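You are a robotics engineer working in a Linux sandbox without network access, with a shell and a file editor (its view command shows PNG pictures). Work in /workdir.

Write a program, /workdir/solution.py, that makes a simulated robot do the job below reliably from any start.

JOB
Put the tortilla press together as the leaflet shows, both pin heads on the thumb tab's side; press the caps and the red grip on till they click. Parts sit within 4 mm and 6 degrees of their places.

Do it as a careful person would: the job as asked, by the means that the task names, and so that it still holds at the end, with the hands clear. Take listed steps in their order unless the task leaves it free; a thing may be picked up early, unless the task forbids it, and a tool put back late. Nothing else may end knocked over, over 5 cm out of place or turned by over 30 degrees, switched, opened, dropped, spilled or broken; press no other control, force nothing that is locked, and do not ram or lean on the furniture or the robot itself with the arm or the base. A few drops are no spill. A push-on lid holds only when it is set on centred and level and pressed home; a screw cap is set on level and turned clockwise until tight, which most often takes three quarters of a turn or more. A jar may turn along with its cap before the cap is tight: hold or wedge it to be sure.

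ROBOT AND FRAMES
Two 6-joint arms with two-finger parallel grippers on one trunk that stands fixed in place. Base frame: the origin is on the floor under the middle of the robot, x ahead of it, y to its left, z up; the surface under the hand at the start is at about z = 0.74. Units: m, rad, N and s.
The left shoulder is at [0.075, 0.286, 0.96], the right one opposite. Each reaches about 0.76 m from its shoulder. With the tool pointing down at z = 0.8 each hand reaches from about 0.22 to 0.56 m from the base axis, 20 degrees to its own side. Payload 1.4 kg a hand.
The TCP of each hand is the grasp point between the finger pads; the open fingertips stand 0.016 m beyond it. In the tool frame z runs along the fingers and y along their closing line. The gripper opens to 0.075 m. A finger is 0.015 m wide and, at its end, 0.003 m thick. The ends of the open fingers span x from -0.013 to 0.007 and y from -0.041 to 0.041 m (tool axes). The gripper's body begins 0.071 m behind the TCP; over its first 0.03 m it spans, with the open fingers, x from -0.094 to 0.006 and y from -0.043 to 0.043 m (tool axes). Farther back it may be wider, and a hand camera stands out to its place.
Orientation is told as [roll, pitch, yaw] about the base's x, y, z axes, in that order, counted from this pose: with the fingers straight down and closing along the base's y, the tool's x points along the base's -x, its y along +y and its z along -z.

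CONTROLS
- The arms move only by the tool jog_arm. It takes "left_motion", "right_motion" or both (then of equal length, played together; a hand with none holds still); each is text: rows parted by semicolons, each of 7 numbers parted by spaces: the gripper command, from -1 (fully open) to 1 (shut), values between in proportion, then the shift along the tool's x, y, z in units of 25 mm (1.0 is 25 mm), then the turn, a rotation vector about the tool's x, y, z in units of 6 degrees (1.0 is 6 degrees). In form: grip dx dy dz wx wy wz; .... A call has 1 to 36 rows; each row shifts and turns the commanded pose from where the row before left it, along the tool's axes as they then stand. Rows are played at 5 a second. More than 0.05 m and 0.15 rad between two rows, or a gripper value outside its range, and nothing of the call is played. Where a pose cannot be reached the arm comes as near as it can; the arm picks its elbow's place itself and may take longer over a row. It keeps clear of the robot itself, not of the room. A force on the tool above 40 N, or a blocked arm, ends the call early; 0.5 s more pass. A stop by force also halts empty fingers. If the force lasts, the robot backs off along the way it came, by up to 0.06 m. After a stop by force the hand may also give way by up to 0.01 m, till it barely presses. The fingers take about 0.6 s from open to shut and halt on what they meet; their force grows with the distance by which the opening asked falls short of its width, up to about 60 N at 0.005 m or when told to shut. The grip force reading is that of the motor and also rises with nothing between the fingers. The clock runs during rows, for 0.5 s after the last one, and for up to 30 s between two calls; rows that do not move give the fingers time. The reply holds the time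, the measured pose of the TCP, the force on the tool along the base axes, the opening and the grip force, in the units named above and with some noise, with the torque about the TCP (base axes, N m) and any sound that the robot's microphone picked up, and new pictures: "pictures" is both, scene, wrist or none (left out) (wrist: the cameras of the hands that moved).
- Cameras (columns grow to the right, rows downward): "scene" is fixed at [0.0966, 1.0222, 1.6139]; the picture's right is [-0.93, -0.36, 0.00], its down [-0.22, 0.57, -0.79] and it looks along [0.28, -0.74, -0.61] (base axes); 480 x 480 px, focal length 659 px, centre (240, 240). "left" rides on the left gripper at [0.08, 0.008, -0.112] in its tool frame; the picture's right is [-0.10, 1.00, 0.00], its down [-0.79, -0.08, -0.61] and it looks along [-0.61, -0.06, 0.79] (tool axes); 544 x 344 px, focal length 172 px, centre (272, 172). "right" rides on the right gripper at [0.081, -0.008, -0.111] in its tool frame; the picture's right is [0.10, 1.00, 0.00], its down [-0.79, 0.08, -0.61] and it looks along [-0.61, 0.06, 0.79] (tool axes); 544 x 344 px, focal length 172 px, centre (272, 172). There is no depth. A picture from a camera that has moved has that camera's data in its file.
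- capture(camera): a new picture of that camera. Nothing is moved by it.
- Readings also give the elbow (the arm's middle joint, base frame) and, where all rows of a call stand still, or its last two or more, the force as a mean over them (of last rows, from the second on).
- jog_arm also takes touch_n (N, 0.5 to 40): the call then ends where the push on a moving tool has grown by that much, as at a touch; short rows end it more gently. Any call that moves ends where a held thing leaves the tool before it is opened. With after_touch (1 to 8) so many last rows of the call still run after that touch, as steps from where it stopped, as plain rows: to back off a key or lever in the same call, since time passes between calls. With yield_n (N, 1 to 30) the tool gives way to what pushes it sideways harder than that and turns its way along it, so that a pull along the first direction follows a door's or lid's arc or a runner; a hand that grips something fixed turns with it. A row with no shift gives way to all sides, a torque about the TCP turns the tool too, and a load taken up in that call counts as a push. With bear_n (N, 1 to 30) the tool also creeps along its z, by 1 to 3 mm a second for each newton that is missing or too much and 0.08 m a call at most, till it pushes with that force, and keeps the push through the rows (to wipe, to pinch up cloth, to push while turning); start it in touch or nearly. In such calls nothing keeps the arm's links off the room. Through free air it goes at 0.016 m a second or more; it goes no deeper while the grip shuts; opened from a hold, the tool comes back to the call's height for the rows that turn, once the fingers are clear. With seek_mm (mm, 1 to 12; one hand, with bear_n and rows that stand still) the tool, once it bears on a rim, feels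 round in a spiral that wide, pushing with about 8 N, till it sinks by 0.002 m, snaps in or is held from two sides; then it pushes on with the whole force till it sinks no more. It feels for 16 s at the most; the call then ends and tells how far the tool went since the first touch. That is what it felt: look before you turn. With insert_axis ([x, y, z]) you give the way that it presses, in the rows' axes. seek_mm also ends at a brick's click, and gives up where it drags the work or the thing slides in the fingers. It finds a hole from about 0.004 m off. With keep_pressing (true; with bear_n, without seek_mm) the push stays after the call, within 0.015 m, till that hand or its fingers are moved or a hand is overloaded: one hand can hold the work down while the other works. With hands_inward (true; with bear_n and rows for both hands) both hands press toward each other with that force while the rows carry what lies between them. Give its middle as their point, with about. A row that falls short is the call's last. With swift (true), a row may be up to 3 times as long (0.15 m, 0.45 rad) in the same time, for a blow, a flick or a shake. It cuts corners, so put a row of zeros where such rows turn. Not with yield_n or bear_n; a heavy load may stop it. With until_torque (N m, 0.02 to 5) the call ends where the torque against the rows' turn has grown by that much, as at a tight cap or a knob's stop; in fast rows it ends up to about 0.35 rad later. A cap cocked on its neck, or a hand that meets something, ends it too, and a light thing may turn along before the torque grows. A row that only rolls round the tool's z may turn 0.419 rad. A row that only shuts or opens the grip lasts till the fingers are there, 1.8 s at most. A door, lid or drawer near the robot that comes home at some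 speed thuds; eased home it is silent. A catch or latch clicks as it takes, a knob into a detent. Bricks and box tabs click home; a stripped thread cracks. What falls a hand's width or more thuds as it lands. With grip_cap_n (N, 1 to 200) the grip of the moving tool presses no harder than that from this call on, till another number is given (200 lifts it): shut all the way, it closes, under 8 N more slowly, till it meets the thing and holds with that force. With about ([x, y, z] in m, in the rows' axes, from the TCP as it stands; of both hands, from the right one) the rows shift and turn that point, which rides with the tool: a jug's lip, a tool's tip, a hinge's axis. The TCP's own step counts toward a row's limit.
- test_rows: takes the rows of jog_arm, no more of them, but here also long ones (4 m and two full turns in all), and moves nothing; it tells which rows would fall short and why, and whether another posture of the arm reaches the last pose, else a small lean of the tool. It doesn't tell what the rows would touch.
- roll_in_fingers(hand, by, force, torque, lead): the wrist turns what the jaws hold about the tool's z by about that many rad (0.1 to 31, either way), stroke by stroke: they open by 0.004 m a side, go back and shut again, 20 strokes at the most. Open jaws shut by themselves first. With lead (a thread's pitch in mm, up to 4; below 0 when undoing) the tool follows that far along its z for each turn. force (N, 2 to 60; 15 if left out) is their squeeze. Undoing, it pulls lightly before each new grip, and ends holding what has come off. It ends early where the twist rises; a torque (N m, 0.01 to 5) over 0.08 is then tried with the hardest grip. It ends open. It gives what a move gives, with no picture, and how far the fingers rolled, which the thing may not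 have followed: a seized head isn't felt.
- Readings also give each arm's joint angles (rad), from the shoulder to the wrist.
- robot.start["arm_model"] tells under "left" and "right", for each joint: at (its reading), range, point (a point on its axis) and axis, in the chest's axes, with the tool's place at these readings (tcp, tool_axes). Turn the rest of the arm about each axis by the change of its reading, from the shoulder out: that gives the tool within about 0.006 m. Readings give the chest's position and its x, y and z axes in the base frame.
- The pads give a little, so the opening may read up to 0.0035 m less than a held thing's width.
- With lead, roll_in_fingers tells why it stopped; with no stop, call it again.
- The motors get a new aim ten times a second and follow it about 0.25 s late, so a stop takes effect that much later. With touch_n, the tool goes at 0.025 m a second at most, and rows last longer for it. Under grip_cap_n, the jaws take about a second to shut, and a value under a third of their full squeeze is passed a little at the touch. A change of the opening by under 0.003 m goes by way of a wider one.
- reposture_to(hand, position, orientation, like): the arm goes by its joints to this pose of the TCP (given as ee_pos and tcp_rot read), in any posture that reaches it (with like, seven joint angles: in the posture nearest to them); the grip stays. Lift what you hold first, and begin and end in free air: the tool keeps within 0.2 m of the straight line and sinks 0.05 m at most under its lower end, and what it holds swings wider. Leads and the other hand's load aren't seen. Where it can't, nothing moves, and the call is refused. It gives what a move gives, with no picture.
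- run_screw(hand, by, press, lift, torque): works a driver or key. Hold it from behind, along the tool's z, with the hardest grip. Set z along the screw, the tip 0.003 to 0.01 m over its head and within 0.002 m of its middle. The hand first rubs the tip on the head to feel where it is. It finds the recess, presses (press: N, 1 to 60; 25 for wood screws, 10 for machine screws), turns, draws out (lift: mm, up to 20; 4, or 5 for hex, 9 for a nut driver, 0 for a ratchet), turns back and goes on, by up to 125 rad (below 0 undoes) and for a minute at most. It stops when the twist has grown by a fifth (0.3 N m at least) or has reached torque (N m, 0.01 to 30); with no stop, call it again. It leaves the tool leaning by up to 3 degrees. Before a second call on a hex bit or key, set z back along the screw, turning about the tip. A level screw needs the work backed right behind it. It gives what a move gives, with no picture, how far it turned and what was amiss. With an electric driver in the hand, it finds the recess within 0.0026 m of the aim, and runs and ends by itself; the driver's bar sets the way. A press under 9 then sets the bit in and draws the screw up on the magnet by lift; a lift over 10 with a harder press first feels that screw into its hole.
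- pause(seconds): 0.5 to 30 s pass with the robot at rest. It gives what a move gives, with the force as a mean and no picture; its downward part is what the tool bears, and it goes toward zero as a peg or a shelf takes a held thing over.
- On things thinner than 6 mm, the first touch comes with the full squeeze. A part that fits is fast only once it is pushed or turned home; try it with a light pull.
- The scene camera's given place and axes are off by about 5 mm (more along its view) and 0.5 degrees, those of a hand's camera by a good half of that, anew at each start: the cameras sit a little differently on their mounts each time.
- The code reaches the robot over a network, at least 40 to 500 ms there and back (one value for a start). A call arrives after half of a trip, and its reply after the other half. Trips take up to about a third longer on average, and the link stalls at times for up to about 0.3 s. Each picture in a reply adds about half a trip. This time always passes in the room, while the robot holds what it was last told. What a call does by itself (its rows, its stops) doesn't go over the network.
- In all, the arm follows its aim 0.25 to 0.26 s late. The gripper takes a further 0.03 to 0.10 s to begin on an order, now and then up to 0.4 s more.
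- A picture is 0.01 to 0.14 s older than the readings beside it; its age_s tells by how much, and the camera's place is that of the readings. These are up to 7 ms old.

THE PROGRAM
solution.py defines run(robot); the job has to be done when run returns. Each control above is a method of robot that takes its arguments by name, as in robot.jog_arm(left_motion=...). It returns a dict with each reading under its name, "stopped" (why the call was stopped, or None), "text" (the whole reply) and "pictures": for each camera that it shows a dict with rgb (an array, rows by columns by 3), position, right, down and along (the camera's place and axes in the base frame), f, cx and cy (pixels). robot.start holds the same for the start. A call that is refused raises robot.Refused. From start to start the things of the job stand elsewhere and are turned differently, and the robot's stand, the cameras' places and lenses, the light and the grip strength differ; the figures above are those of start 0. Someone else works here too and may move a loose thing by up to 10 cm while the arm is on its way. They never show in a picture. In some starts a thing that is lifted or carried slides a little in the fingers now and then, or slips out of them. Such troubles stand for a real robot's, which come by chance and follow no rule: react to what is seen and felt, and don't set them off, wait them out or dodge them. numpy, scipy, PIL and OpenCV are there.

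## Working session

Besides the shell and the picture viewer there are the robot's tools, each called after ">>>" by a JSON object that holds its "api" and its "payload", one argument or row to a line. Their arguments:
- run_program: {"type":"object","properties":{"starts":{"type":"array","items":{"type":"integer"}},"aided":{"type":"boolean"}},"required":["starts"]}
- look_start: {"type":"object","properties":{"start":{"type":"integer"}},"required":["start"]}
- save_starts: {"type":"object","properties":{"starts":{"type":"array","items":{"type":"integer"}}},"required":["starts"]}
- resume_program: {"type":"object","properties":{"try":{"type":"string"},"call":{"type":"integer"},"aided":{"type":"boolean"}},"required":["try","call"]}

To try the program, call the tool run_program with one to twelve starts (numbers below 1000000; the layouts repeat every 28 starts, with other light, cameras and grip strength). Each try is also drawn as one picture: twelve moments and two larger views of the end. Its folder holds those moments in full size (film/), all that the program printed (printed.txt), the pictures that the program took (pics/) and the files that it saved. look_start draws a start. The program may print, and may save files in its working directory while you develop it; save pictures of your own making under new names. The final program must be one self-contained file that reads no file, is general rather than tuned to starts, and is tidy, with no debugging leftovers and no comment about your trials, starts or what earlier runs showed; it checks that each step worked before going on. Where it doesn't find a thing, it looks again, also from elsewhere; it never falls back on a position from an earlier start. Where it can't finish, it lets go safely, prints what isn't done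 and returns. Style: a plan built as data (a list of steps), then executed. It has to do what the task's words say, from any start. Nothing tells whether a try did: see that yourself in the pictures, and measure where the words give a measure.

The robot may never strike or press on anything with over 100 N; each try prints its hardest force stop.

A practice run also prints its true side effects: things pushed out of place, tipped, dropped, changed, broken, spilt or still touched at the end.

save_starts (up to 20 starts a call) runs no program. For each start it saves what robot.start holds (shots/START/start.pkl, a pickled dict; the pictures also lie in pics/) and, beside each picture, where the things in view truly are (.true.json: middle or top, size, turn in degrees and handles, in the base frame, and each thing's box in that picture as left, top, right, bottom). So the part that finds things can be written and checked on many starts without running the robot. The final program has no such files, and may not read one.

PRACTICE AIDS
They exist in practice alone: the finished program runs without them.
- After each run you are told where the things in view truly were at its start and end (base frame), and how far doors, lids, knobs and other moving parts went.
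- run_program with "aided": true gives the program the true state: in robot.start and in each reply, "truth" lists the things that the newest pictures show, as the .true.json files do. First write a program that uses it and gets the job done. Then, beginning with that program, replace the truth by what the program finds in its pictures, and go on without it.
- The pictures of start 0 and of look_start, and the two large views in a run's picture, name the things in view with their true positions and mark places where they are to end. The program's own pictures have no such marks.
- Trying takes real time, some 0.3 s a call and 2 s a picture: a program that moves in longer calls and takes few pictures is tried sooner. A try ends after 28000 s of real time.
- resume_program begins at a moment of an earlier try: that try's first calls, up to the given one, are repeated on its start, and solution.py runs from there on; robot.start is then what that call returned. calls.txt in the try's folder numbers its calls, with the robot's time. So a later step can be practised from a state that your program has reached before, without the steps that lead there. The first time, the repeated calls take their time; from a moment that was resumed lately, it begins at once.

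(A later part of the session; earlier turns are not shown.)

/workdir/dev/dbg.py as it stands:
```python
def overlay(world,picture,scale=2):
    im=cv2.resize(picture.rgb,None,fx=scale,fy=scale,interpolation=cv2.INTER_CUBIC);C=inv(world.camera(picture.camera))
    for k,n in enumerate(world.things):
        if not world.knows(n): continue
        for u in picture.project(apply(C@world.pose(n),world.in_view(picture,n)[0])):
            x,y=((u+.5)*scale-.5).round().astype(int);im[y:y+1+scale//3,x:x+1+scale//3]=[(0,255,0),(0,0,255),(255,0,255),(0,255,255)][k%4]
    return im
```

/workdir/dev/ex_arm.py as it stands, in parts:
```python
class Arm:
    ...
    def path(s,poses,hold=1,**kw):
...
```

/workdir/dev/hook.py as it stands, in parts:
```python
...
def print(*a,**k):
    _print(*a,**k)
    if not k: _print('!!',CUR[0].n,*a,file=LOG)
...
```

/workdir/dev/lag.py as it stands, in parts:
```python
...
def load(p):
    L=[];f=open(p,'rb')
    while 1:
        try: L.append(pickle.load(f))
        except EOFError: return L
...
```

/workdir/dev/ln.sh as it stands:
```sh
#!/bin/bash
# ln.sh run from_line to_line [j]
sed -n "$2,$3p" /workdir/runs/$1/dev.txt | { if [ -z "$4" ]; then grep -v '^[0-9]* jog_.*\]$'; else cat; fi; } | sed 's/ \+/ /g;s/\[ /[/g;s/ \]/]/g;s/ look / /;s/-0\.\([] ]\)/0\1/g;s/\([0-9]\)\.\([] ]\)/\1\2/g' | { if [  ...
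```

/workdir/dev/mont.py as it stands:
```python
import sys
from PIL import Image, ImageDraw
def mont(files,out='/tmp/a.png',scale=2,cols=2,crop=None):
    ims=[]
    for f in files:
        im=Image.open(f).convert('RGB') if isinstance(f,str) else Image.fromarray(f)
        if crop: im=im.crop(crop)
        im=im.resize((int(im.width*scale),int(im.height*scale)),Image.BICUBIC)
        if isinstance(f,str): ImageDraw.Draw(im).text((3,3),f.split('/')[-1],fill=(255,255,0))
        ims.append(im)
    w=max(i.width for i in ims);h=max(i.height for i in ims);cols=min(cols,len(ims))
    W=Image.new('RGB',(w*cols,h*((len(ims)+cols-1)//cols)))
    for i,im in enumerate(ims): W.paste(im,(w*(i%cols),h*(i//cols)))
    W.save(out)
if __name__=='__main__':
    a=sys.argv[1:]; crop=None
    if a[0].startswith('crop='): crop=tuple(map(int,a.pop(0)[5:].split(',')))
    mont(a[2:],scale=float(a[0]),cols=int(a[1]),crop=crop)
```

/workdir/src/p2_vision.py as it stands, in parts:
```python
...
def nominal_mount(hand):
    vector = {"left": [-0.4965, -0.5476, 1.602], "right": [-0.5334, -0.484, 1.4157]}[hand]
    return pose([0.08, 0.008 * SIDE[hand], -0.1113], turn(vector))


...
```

```bash
cd /workdir && dev/ln.sh 034_start24 17 87 j | cut -c1-330; grep -n -A3 '^27 ' runs/034_start24/dev.txt | cut -c1-900; for r in runs/03[34]*; do echo $r; grep -A400 '===== 8' $r/dev.txt | grep -o 'grip.* H\[[^]]*\]' | sed 's/.*H//' | sed -n '1p;3p;8p' | tr '\n' ' '; echo; done
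```

```text
===== 1 draw the base within reach
8 jog_ r p[285.3 -429 933] gap 75.2 F[3.5, 0.2, 1.4]
9 repo r p[285.1 -429 932.4] gap 75.2 F[-1.2, 0.7, 1.3]
10 jog_ r p[285.2 -429.1 931.7] gap 75.2 F[-0.7, 1.8, 0.9]
> grasp base
11 jog_ l p[394.9 -108.8 874.2] gap 75.0 F[0.7, -0.9, 1.6]
12 jog_ l p[395.4 -109.2 874.2] gap 75.0 F[0.9, -2.2, 1.4]
 13 l8.5/1.6 base 0.76 [495.8 -84.7 740] [0 0 0.8] x2
> steer left 3.5
14 jog_ l p[394.7 -98.6 841.7] gap 75.0 F[4.3, -6.9, 0.3]
 15 l2.3/0.3 base 0.83 [495.6 -84.3 740] [0 0 0.9] x1
 trim 2 calls 7.4 -> 3.3 [-1.4, 2.8, -1.0]
 18 l0.9/0.1 base 0.83 [495.6 -84.4 740] [0 0 0.9] x1
< steer 3.6
> steer left 3
19 jog_ l p[398.1 -108.1 826.3] gap 75.0 F[0.3, -1.3, 1.9]
 20 l2.3/0.1 base 0.82 [495.8 -84.5 740] [0 0 0.8] x1
 trim 2 calls 16.1 -> 1.0 [-0.4, 0.0, 1.6]
 23 l0.9/0.1 base 0.85 [495.9 -84.7 740] [0 0 0.8] x1
< steer 2.0
24 jog_ l p[391.5 -105.2 809.5] gap 61.7 F[0.2, 1.0, 4.0]
25 jog_ l p[392.9 -104.1 810.2] gap 61.7 F[-2.0, 3.3, 0.0]
 26 l0.0/0.0 base 0.84 H[-53.4 -0.1 102.3] [180 -30 -179.9] x1
27 jog_ l p[302.9 -70.8 823.1] gap 61.7 F[21.9, -2.0, -2.0] left hand out of reach, approached as far as the arm can: row 16 (row 16: the arm would meet the robot's body; short by 0.008 m and 0.0 rad)
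!! 27 draw the base within reach: the left hand was held back on its way
> recover
> put_back left
> release base
28 jog_ l p[302.9 -70.8 823.4] gap 61.7 F[20.8, -2.2, -1.3]
29 jog_ l p[305.1 -68.8 831.7] gap 75.1 F[15.9, 0.1, 1.5]
> withdraw left
30 jog_ l p[261.3 -66.8 867.6] gap 75.1 F[-0.5, 0.3, -3.2]
> withdraw left
31 jog_ l p[232.2 -67.1 883.5] gap 75.1 F[0.2, 0.5, -3.1]
32 repo l p[232.9 -66 882.5] gap 75.1 F[0.3, -0.4, 0.0]
33 jog_ l p[233 -65.9 882.4] gap 75.1 F[0.3, 0.3, 0.2]
> withdraw right
34 jog_ r p[284.7 -429.2 930.6] gap 75.2 F[-0.5, 0.0, 0.5]
===== 1 draw the base within reach
> grasp base
35 jog_ l p[315.3 -72.3 876.4] gap 75.1 F[-1.0, 1.3, 1.3]
36 jog_ l p[315.1 -72.4 876.3] gap 75.1 F[-1.2, 1.8, 0.4]
 37 l2.1/0.5 base 0.74 [411.5 -46.8 740] [0 0 4.5] x2
> steer left 3.5
38 jog_ l p[308.4 -71.4 848.5] gap 75.1 F[1.0, -0.2, 2.4]
 39 l1.1/0.1 base 0.76 [411.3 -46.8 740] [0 0 4.5] x1
 trim 1 calls 3.6 -> 2.2 [0.6, 0.0, 2.5]
 41 l0.4/0.0 base 0.76 [411.3 -46.8 740] [0 0 4.5] x1
< steer 2.0
> steer left 3
42 jog_ l p[305.7 -70.2 807.2] gap 75.1 F[1.0, 0.2, 2.2]
 43 l0.7/0.1 base 0.81 [411.2 -46.8 740] [0 0 4.5] x1
 trim 1 calls 3.3 -> 1.3 [-1.1, 2.7, -0.7]
 45 l1.1/0.1 base 0.80 [411.3 -46.8 740] [0 0 4.5] x1
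< steer 2.3
46 jog_ l p[306 -71.7 809.3] gap 61.8 F[-1.0, 0.6, 0.2]
47 jog_ l p[306.1 -71.5 808.9] gap 61.8 F[-1.0, 0.9, -0.5]
 48 l0.0/0.0 base 0.80 H[-79.4 -0.3 84.8] [179.9 -14.6 -179.9] x1
49 jog_ l p[252.3 -38.9 811.4] gap 62.3 F[6.1, -6.2, -2.0]
50 jog_ l p[241.4 -28.6 812] gap 62.3 F[4.7, -5.6, -1.9]
51 jog_ l p[242.6 -27.9 810.1] gap 62.3 F[1.0, 0.3, 0.5]
> put_back left
> release base
52 jog_ l p[244 -29.9 811.1] gap 62.3 F[0.6, -1.2, -1.0]
53 jog_ l p[243.9 -29.9 811.1] gap 75.1 F[1.8, -1.7, 0.2]
> withdraw left
54 jog_ l p[244.2 -25.8 882.7] gap 75.1 F[0.0, -0.3, -3.0]
 55 l6.6/0.1 base 0.71 [358.4 -15.1 740] [0 0 -1.4] x2
56 jog_ l p[243.3 -25.2 883.2] gap 75.1 F[-0.2, 0.2, -3.1]
== saved 2 call 56
===== 2 lay the lid into the low fork
40:27 jog_ l p[302.9 -70.8 823.1] gap 61.7 F[21.9, -2.0, -2.0] left hand out of reach, approached as far as the arm can: row 16 (row 16: the arm would meet the robot's body; short by 0.008 m and 0.0 rad)
41-!! 27 draw the base within reach: the left hand was held back on its way
42-> recover
43-> put_back left
runs/033_start10
[9.3 0.1 7.2] [9.6 0.1 6.6] [9.8 0.  5.5] 
runs/033_start11

runs/033_start7
[8.2 0.3 7. ] [9.  0.2 5.6] [9.7 0.2 4.4] 
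runs/034_start11
[8.9 0.3 6.5] [10.1  0.3  4. ] [10.1  0.3  3.2] 
runs/034_start17

runs/034_start24
[8.1 0.2 8.2] [8.7 0.2 6.7] [8.9 0.2 6. ] 
```

```bash
cd /workdir && cat runs/034_start24/calls.txt | sed -n 24,32p | cut -c1-200; cat > solution.py <<'EOF'
def run(robot):
    print(robot.start["text"])
    for c in ("scene","left","right"):
        robot.capture(camera=c)
EOF
```

```text
24 34.2 s jog_arm
25 36.0 s jog_arm
26 36.0 s capture
27 40.7 s jog_arm
28 42.7 s jog_arm
29 44.2 s jog_arm
30 46.0 s jog_arm
31 47.2 s jog_arm
32 47.9 s reposture_to
```

>>> {"api": "resume_program", "payload": {
  "try": "034_start24",
  "call": 29
}}

```text
start 24: the program ran to its end; ended at 45 s after 3 calls; force stops 0; side effects: none; picture: runs/035_start24/film.png
truly, at the start (base frame, m): press base middle [0.496, -0.096, 0.775], turned -92.0 degrees; press lid middle [0.554, 0.224, 0.769], turned -94.0 degrees; press lever middle [0.535, 0.102, 0.767], turned -94.0 degrees; brass pin middle [0.45, -0.309, 0.757], turned -180.0 degrees; brass pin middle [0.505, -0.309, 0.757], turned -180.0 degrees; lever grip middle [0.612, -0.305, 0.759], turned -180.0 degrees; pin cap middle [0.559, -0.262, 0.757], turned 180.0 degrees; pin cap middle [0.559, -0.322, 0.757], turned 180.0 degrees; pin board middle [0.525, -0.305, 0.746], turned -90.0 degrees; lid board middle [0.542, 0.187, 0.748], turned -94.0 degrees
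truly, at the end (base frame, m): press base middle [0.41, -0.056, 0.775], turned -88.0 degrees; press lid middle [0.554, 0.224, 0.769], turned -94.0 degrees; press lever middle [0.535, 0.102, 0.767], turned -94.0 degrees; brass pin middle [0.45, -0.309, 0.757], turned -180.0 degrees; brass pin middle [0.505, -0.309, 0.757], turned -180.0 degrees; lever grip middle [0.612, -0.305, 0.759], turned -180.0 degrees; pin cap middle [0.559, -0.262, 0.757], turned 180.0 degrees; pin cap middle [0.559, -0.322, 0.757], turned 180.0 degrees; pin board middle [0.525, -0.305, 0.746], turned -90.0 degrees; lid board middle [0.542, 0.187, 0.748], turned -94.0 degrees
time_s: 44.2
left_ee_pos: [0.3051, -0.0686, 0.8316]
left_tcp_rot: [-0.182, -0.675, 0.176]
left_ft_force: [15.0, -1.0, 2.7]
left_mean force: [16.67, -0.56, 1.09]
left_torque: [-0.16, 0.89, -0.4]
left_finger_gap: 0.075
left_grasp_force: 0.0
left_joint angles: [1.114, 0.51, 0.0, 1.871, 0.34, 2.142, 1.101]
left_elbow: [0.1249, 0.1664, 1.1894]
right_ee_pos: [0.2848, -0.4291, 0.9309]
right_tcp_rot: [0.01, -0.192, -0.025]
right_ft_force: [-1.8, 0.1, 1.0]
right_mean force: [-1.09, 0.75, 0.43]
right_torque: [-0.02, 0.02, -0.03]
right_finger_gap: 0.0752
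right_grasp_force: 0.1
right_joint angles: [-0.508, -0.035, 0.0, 2.04, 0.972, 1.473, -0.476]
right_elbow: [0.0675, -0.3075, 1.224]
left joints allow a turn about the tool's z of: [0.0, -0.873]
chest position: [0.0001, 0.0, 0.9599]
chest axes: [[1.0, 0.0, 0.0], [0.0, 1.0, 0.0], [0.0, 0.0, 1.0]]
```

```bash
cd /workdir && ls runs/035_start24/pics; python3 dev/mont.py 1.3 2 runs/035_start24/pics/*scene.png runs/035_start24/pics/*left.png runs/035_start24/pics/*right.png
```

```text
037_scene.json
037_scene.png
038_left.json
038_left.png
039_right.json
039_right.png
```

View /tmp/a.png

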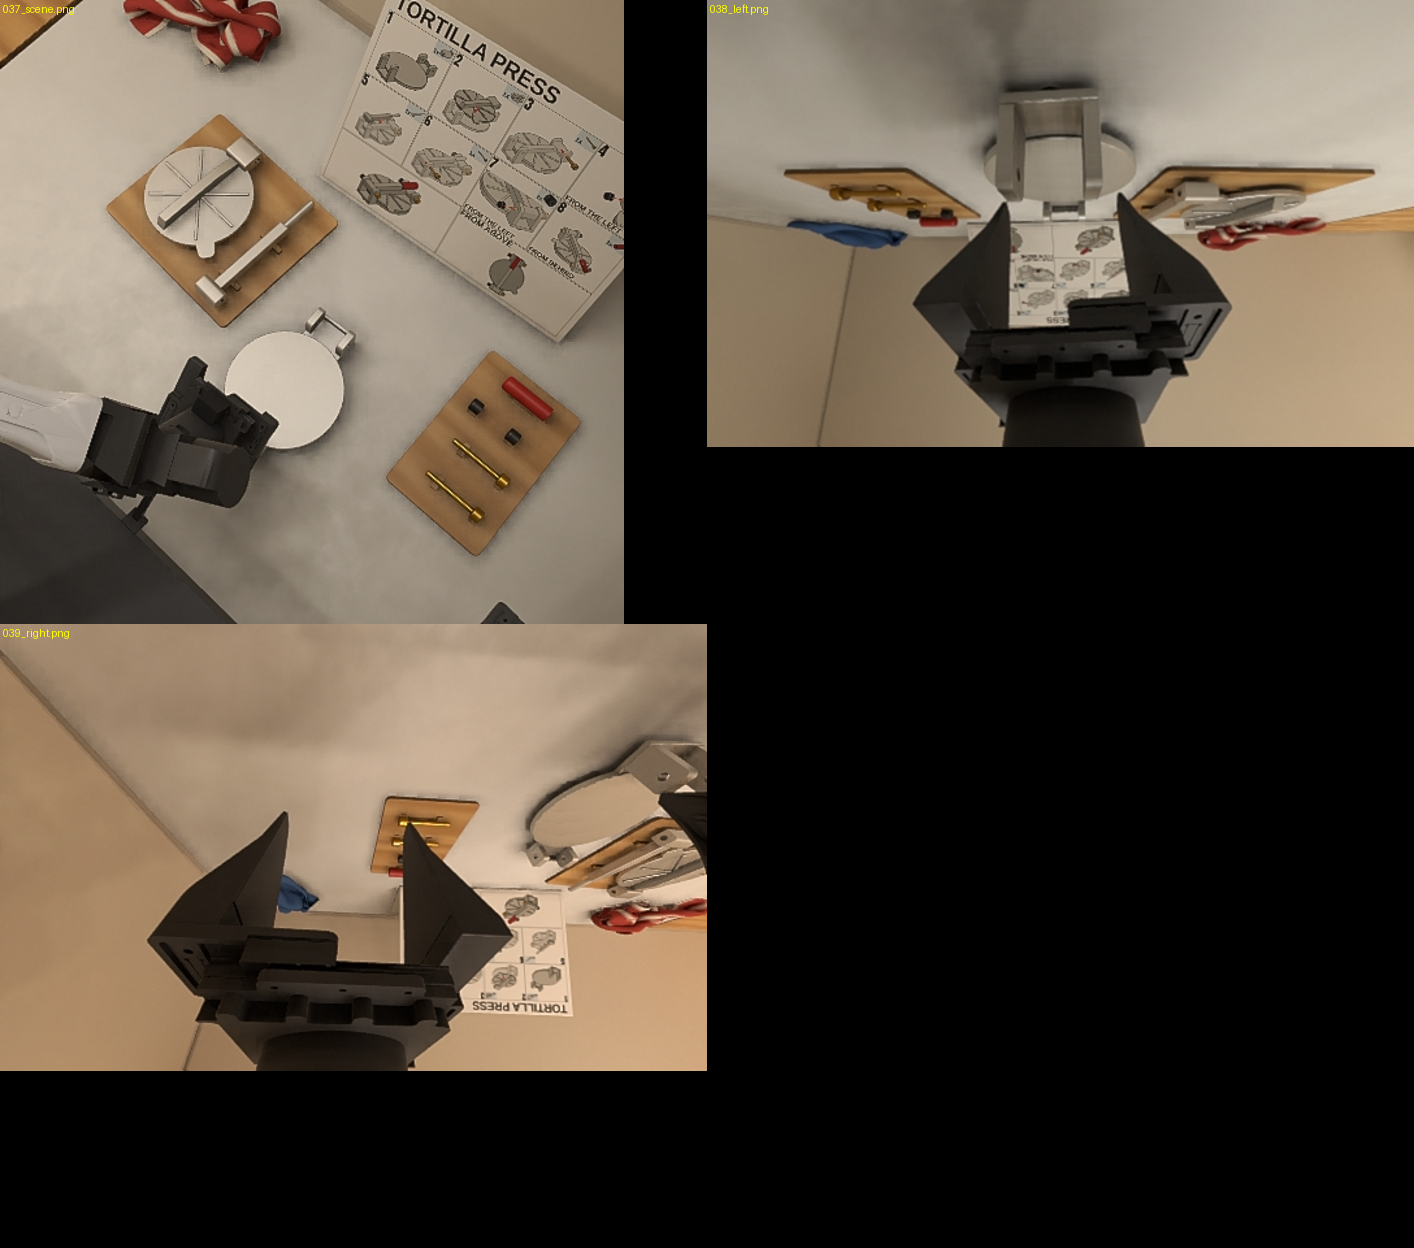

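```bash
cd /workdir && dev/ln.sh 034_start24 432 480 | cut -c1-100 | head -30; ls runs/034_start24/pics | wc -l; ls runs/034_start24/ov | awk -F_ '$1>420 && $1<470' | tr '\n' ' '
```

```text
===== 6 push the near pin through from the thumb tab's side
> grasp near pin
 409 r2.6/0.7 near pin 0.58 [521.5 -340.6 756.8] [-0.2 0 1.1] x2
> steer right 3.5
 411 r1.1/0.2 near pin 0.65 [521.3 -340.6 756.8] [-0.2 0 1.1] x1
< steer 2.7
> steer right 1.7
 413 r0.7/0.2 near pin 0.69 [521.3 -340.5 756.8] [-0.2 0 1.1] x1
< steer 0.8
 417 r0.0/0.0 near pin 0.84 H[23.3 0.1 -1.4] [154.7 0 -90] x1
 420 l0.9/0.9 base 0.77 [366.7 -16.2 740.3] [-0.1 0.1 -1.3] | lever 0.74 ~[-0.1 -0.2 0.7] [0.1 0 0.2
 423 l0.5/0.2 r2.4/0.7 near pin 0.85/0.83 ~[-1 -92.6 21] [-0.3 0.5 -1.2] H[23.4 0.1 -1.7] [154.8 0 -
> steer right 1.8
 426 l0.1/0.0 r0.5/0.3 near pin 0.88/0.82 ~[0.6 -87.3 0.1] [0.1 -0.1 -0.1] H[23.4 0.1 -1.5] [155.1 0
< steer 1.4
> feed right 75 37
 430 l0.1/0.0 r0.3/0.1 near pin 0.89/0.80 ~[-0.4 -86.5 -1.2] [0 0.3 -0.3] H[23.3 0.1 -1.3] [155.3 0 
 434 l0.1/0.0 r0.3/0.0 near pin 0.93/0.81 ~[-1.2 -83.9 0.1] [0.1 0.2 0.1] H[23.3 0.1 -1.1] [155.3 0 
 438 l0.3/0.1 r0.2/0.1 near pin 0.92/0.81 ~[1 -79.7 1.5] [0.3 0 0.3] H[23.3 0.1 -1.1] [155.4 0 -89.9
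 442 l0.0/0.0 r0.6/0.1 near pin 0.92/0.82 ~[-1.1 -78 -1.4] [-0.3 0.3 -0.2] H[23.3 0.1 -1.1] [155.4 0
 446 l0.2/0.1 r0.9/0.1 near pin 0.89/0.79 ~[0 -76.3 0] [-0.1 0.2 -0.1] H[23.3 0.1 -1.1] [155.4 0 -90
 450 l0.1/0.0 r0.6/0.1 near pin 0.91/0.80 ~[-0.4 -75.5 -0.4] [-0.2 0.2 0.1] H[23.3 0.1 -1.1] [155.4 
 454 l0.2/0.0 r0.5/0.1 near pin 0.91/0.80 ~[1.1 -74 0.6] [0.2 -0.1 -0.1] H[23.3 0.1 -1] [155.4 0 -90
576
0423_left.jpg 0423_right.jpg 0426_left.jpg 0426_right.jpg 0430_left.jpg 0430_right.jpg 0434_left.jpg 0434_right.jpg 0438_left.jpg 0438_right.jpg 0442_left.jpg 0442_right.jpg 0446_left.jpg 0446_right.jpg 0450_left.jpg 0450_right.jpg 0454_left.jpg 0454_right.jpg 0458_left.jpg 0458_right.jpg 0462_left.jpg 0462_right.jpg 0466_left.jpg 0466_right.jpg 
```

```bash
cd /workdir && R=runs/034_start24/ov; python3 dev/mont.py 0.6 2 $R/0423_left.jpg $R/0423_right.jpg $R/0664_left.jpg $R/0667_right.jpg; cat dev/g1.py | head -50
```

```text
import re
def run(robot):
    job=Job(robot);np.set_printoptions(precision=0,suppress=True)
    def held(name,grasp,lean=0): return PLACES[name]@degrees(y=-lean)@GRASPS[grasp].poses[0]
    def rolled(name,r):
        k=KNUCKLES[name];return PLACES[name]@k.foot@mm(k.x,5*np.sign(r),k.depth+12)@degrees(x=r)@inv(k.foot)@GRASPS[name].poses[0]
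    def margin(B,mover,T):
        arm=job.arms[mover];s=SIDE[mover]
        q=arm.aim;path=[]
        for d in [90]+list(range(40,-81,-4)):
            q=arm.inverse(shift(y=s*d*MM)@B@T,q)
            if q is None: break
            path.append((d,q))
        if len(path)<2: return 'unreach'
        try: t=robot.test_rows(**{mover+'_motion':arm.rows([q for _,q in path])})['text']
        except robot.Refused as e: return str(e)[:80]
        m=re.findall(r'row (\d+): the arm would meet the other',t)
        if not m: return '>%d'%-path[-1][0]+(' ('+t[:150]+')' if SHOW.pop() else '' if 1 else '') if SHOW else '>%d'%-path[-1][0]
        return -path[int(m[0])-1][0]
    SHOW=[1]
    cases=[('right',KNUCKLES['lid'].view,75,16,{'lid+10':rolled('lid',10),'lid-10':rolled('lid',-10),'lid0':held('lid','lid'),'lid0 up':mm(z=70)@held('lid','lid')}),
           ('right',KNUCKLES['lever'].view,4,16,{'lever+10':rolled('lever',10),'lever-10':rolled('lever',-10),'lever0':held('lever','lever'),'up':mm(z=70)@held('lever','lever')}),
           ('right',PLACES['far pin']@ON_PIN_HEAD,4,16,{'far cap':held('far cap',"cap's sides"),'up':mm(0,40,20)@held('far cap',"cap's sides")}),
           ('right',PLACES['near pin']@ON_PIN_HEAD,4,16,{'near cap':held('near cap',"cap's sides"),'up':mm(0,40,20)@held('near cap',"cap's sides")}),
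           ('left',VIEWS['far pin'],0,4,{'far pin home':PLACES['far pin']@ON_PIN_HEAD,'shaft':short_of('far pin',33)@GRASPS['pin'].poses[0],'shaft16':short_of('far pin',33)@degrees(y=-16)@GRASPS['pin'].poses[0]}),
           ('left',VIEWS['near pin'],0,4,{'near pin home':PLACES['near pin']@ON_PIN_HEAD,'shaft':short_of('near pin',33)@GRASPS['pin'].poses[0],'shaft16':short_of('near pin',33)@degrees(y=-16)@GRASPS['pin'].poses[0]}),
           ('left',VIEWS['grip'],0,21,{'grip%d %d'%(l,w):short_of('grip',w)@degrees(y=-l)@GRASPS['grip'].poses[0] for l in (10,20,30) for w in (0,70)})]
    for y in (-0.04,0.07):
        B=shift(0.35,y,TABLE+0.075);last=None
        for still,V,g1,g2,moves in cases:
            mover=other(still)
            try:
                if last!=still:
                    job.travel(mover,mm(0,SIDE[mover]*230,30)@B@tool_at(30,0,100,0,-15,0))
                job.open_to(still,g1);job.travel(still,B@V);job.open_to(mover,g2);last=still
                print(y,{k:margin(B,mover,T) for k,T in moves.items()})
            except Trouble as e: print(y,list(moves),e)
```

View /tmp/a.png

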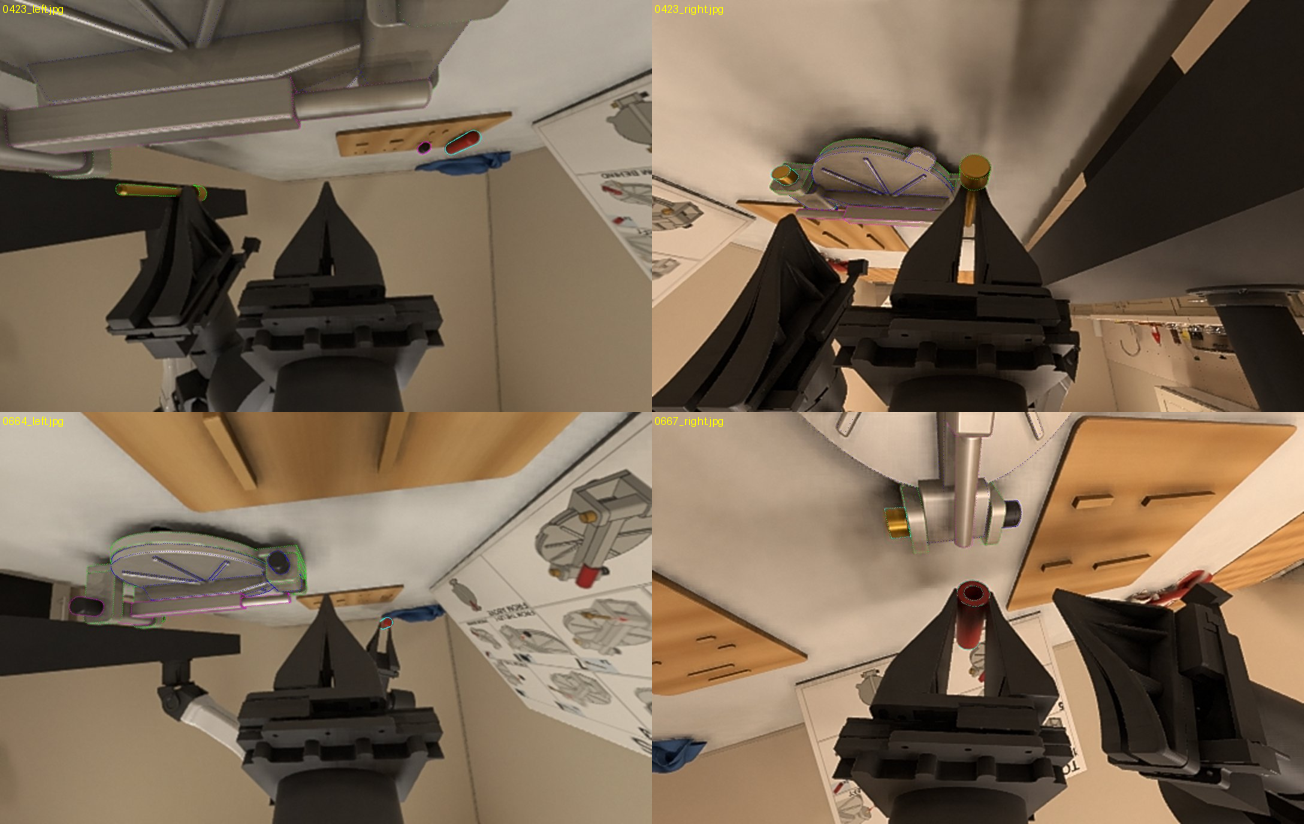

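```bash
cd /workdir && cat dev/off.py; cat > /tmp/t.py <<'EOF'
import sys,pickle;sys.path.insert(0,'/workdir/dev')
from off import *
R='/workdir/runs/034_start24/'
f=open(R+'rec.pkl','rb');L={}
try:
    while 1:
        r=pickle.load(f)
        if r[0]=='look': L[r[1]]=r[3]
except EOFError: pass
def line(n,h,pts):
    C=L[n][h]@nominal_mount(h)
    out=[]
    for u,v in pts:
        d=C[:3,:3]@np.array([(u/1.2-271.5)/172,(v/1.2-171.5)/172,1]);out.append(d[2]/d[0])
    print(n,h,C[:3,3]*1000,out,[ (x,round(C[2,3]*1000+np.mean(out)*(x-C[0,3]*1000))) for x in (130,140,150,160,170)])
line(423,'right',[(1303-652,197),(1043-652,283)])
line(423,'right',[(1290-652,0),(1040-652,240)])
line(664,'left',[(0,674-412),(240,652-412)])
line(664,'left',[(0,619-412),(240,635-412)])
line(423,'left',[(0,251),(246,213)])
line(423,'left',[(0,176),(246,190)])
EOF
OMP_NUM_THREADS=1 python3 /tmp/t.py
```

```text
import sys,pickle,json,time,glob,os; sys.path.insert(0,'/workdir/dev')
from mont import mont
exec(''.join(open('/workdir/'+p).read() for p in sorted(glob.glob('src/p[1-4]_*.py',root_dir='/workdir')))+open('/workdir/dev/dbg.py').read())
from geo import true_pose
np.set_printoptions(linewidth=200,suppress=True,precision=2)
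def tp(x,y,z,r,p,w): return shift(x,y,z)@tool_turn(r*DEG,p*DEG,w*DEG)
def depth_in(solids, points): return np.max([(s[:, 3] - points @ s[:, :3].T).min(1) for s in solids], 0)
423 right [ 269.24 -246.88  894.04] [np.float64(0.342691971469831), np.float64(0.3855180656164301)] [(130, 843), (140, 847), (150, 851), (160, 854), (170, 858)]
423 right [ 269.24 -246.88  894.04] [np.float64(0.9351493806481392), np.float64(0.9608853320131218)] [(130, 762), (140, 772), (150, 781), (160, 790), (170, 800)]
664 left [524.16 203.8  852.65] [np.float64(-0.010433801618148582), np.float64(-0.004844396657109303)] [(130, 856), (140, 856), (150, 856), (160, 855), (170, 855)]
664 left [524.16 203.8  852.65] [np.float64(0.14986139332928222), np.float64(0.16007369815966402)] [(130, 792), (140, 793), (150, 795), (160, 796), (170, 798)]
423 left [428.18  66.02 838.48] [np.float64(-0.07323235754576625), np.float64(-0.061829023167183965)] [(130, 859), (140, 858), (150, 857), (160, 857), (170, 856)]
423 left [428.18  66.02 838.48] [np.float64(0.14580538640021806), np.float64(0.17562664401630845)] [(130, 791), (140, 792), (150, 794), (160, 795), (170, 797)]
```

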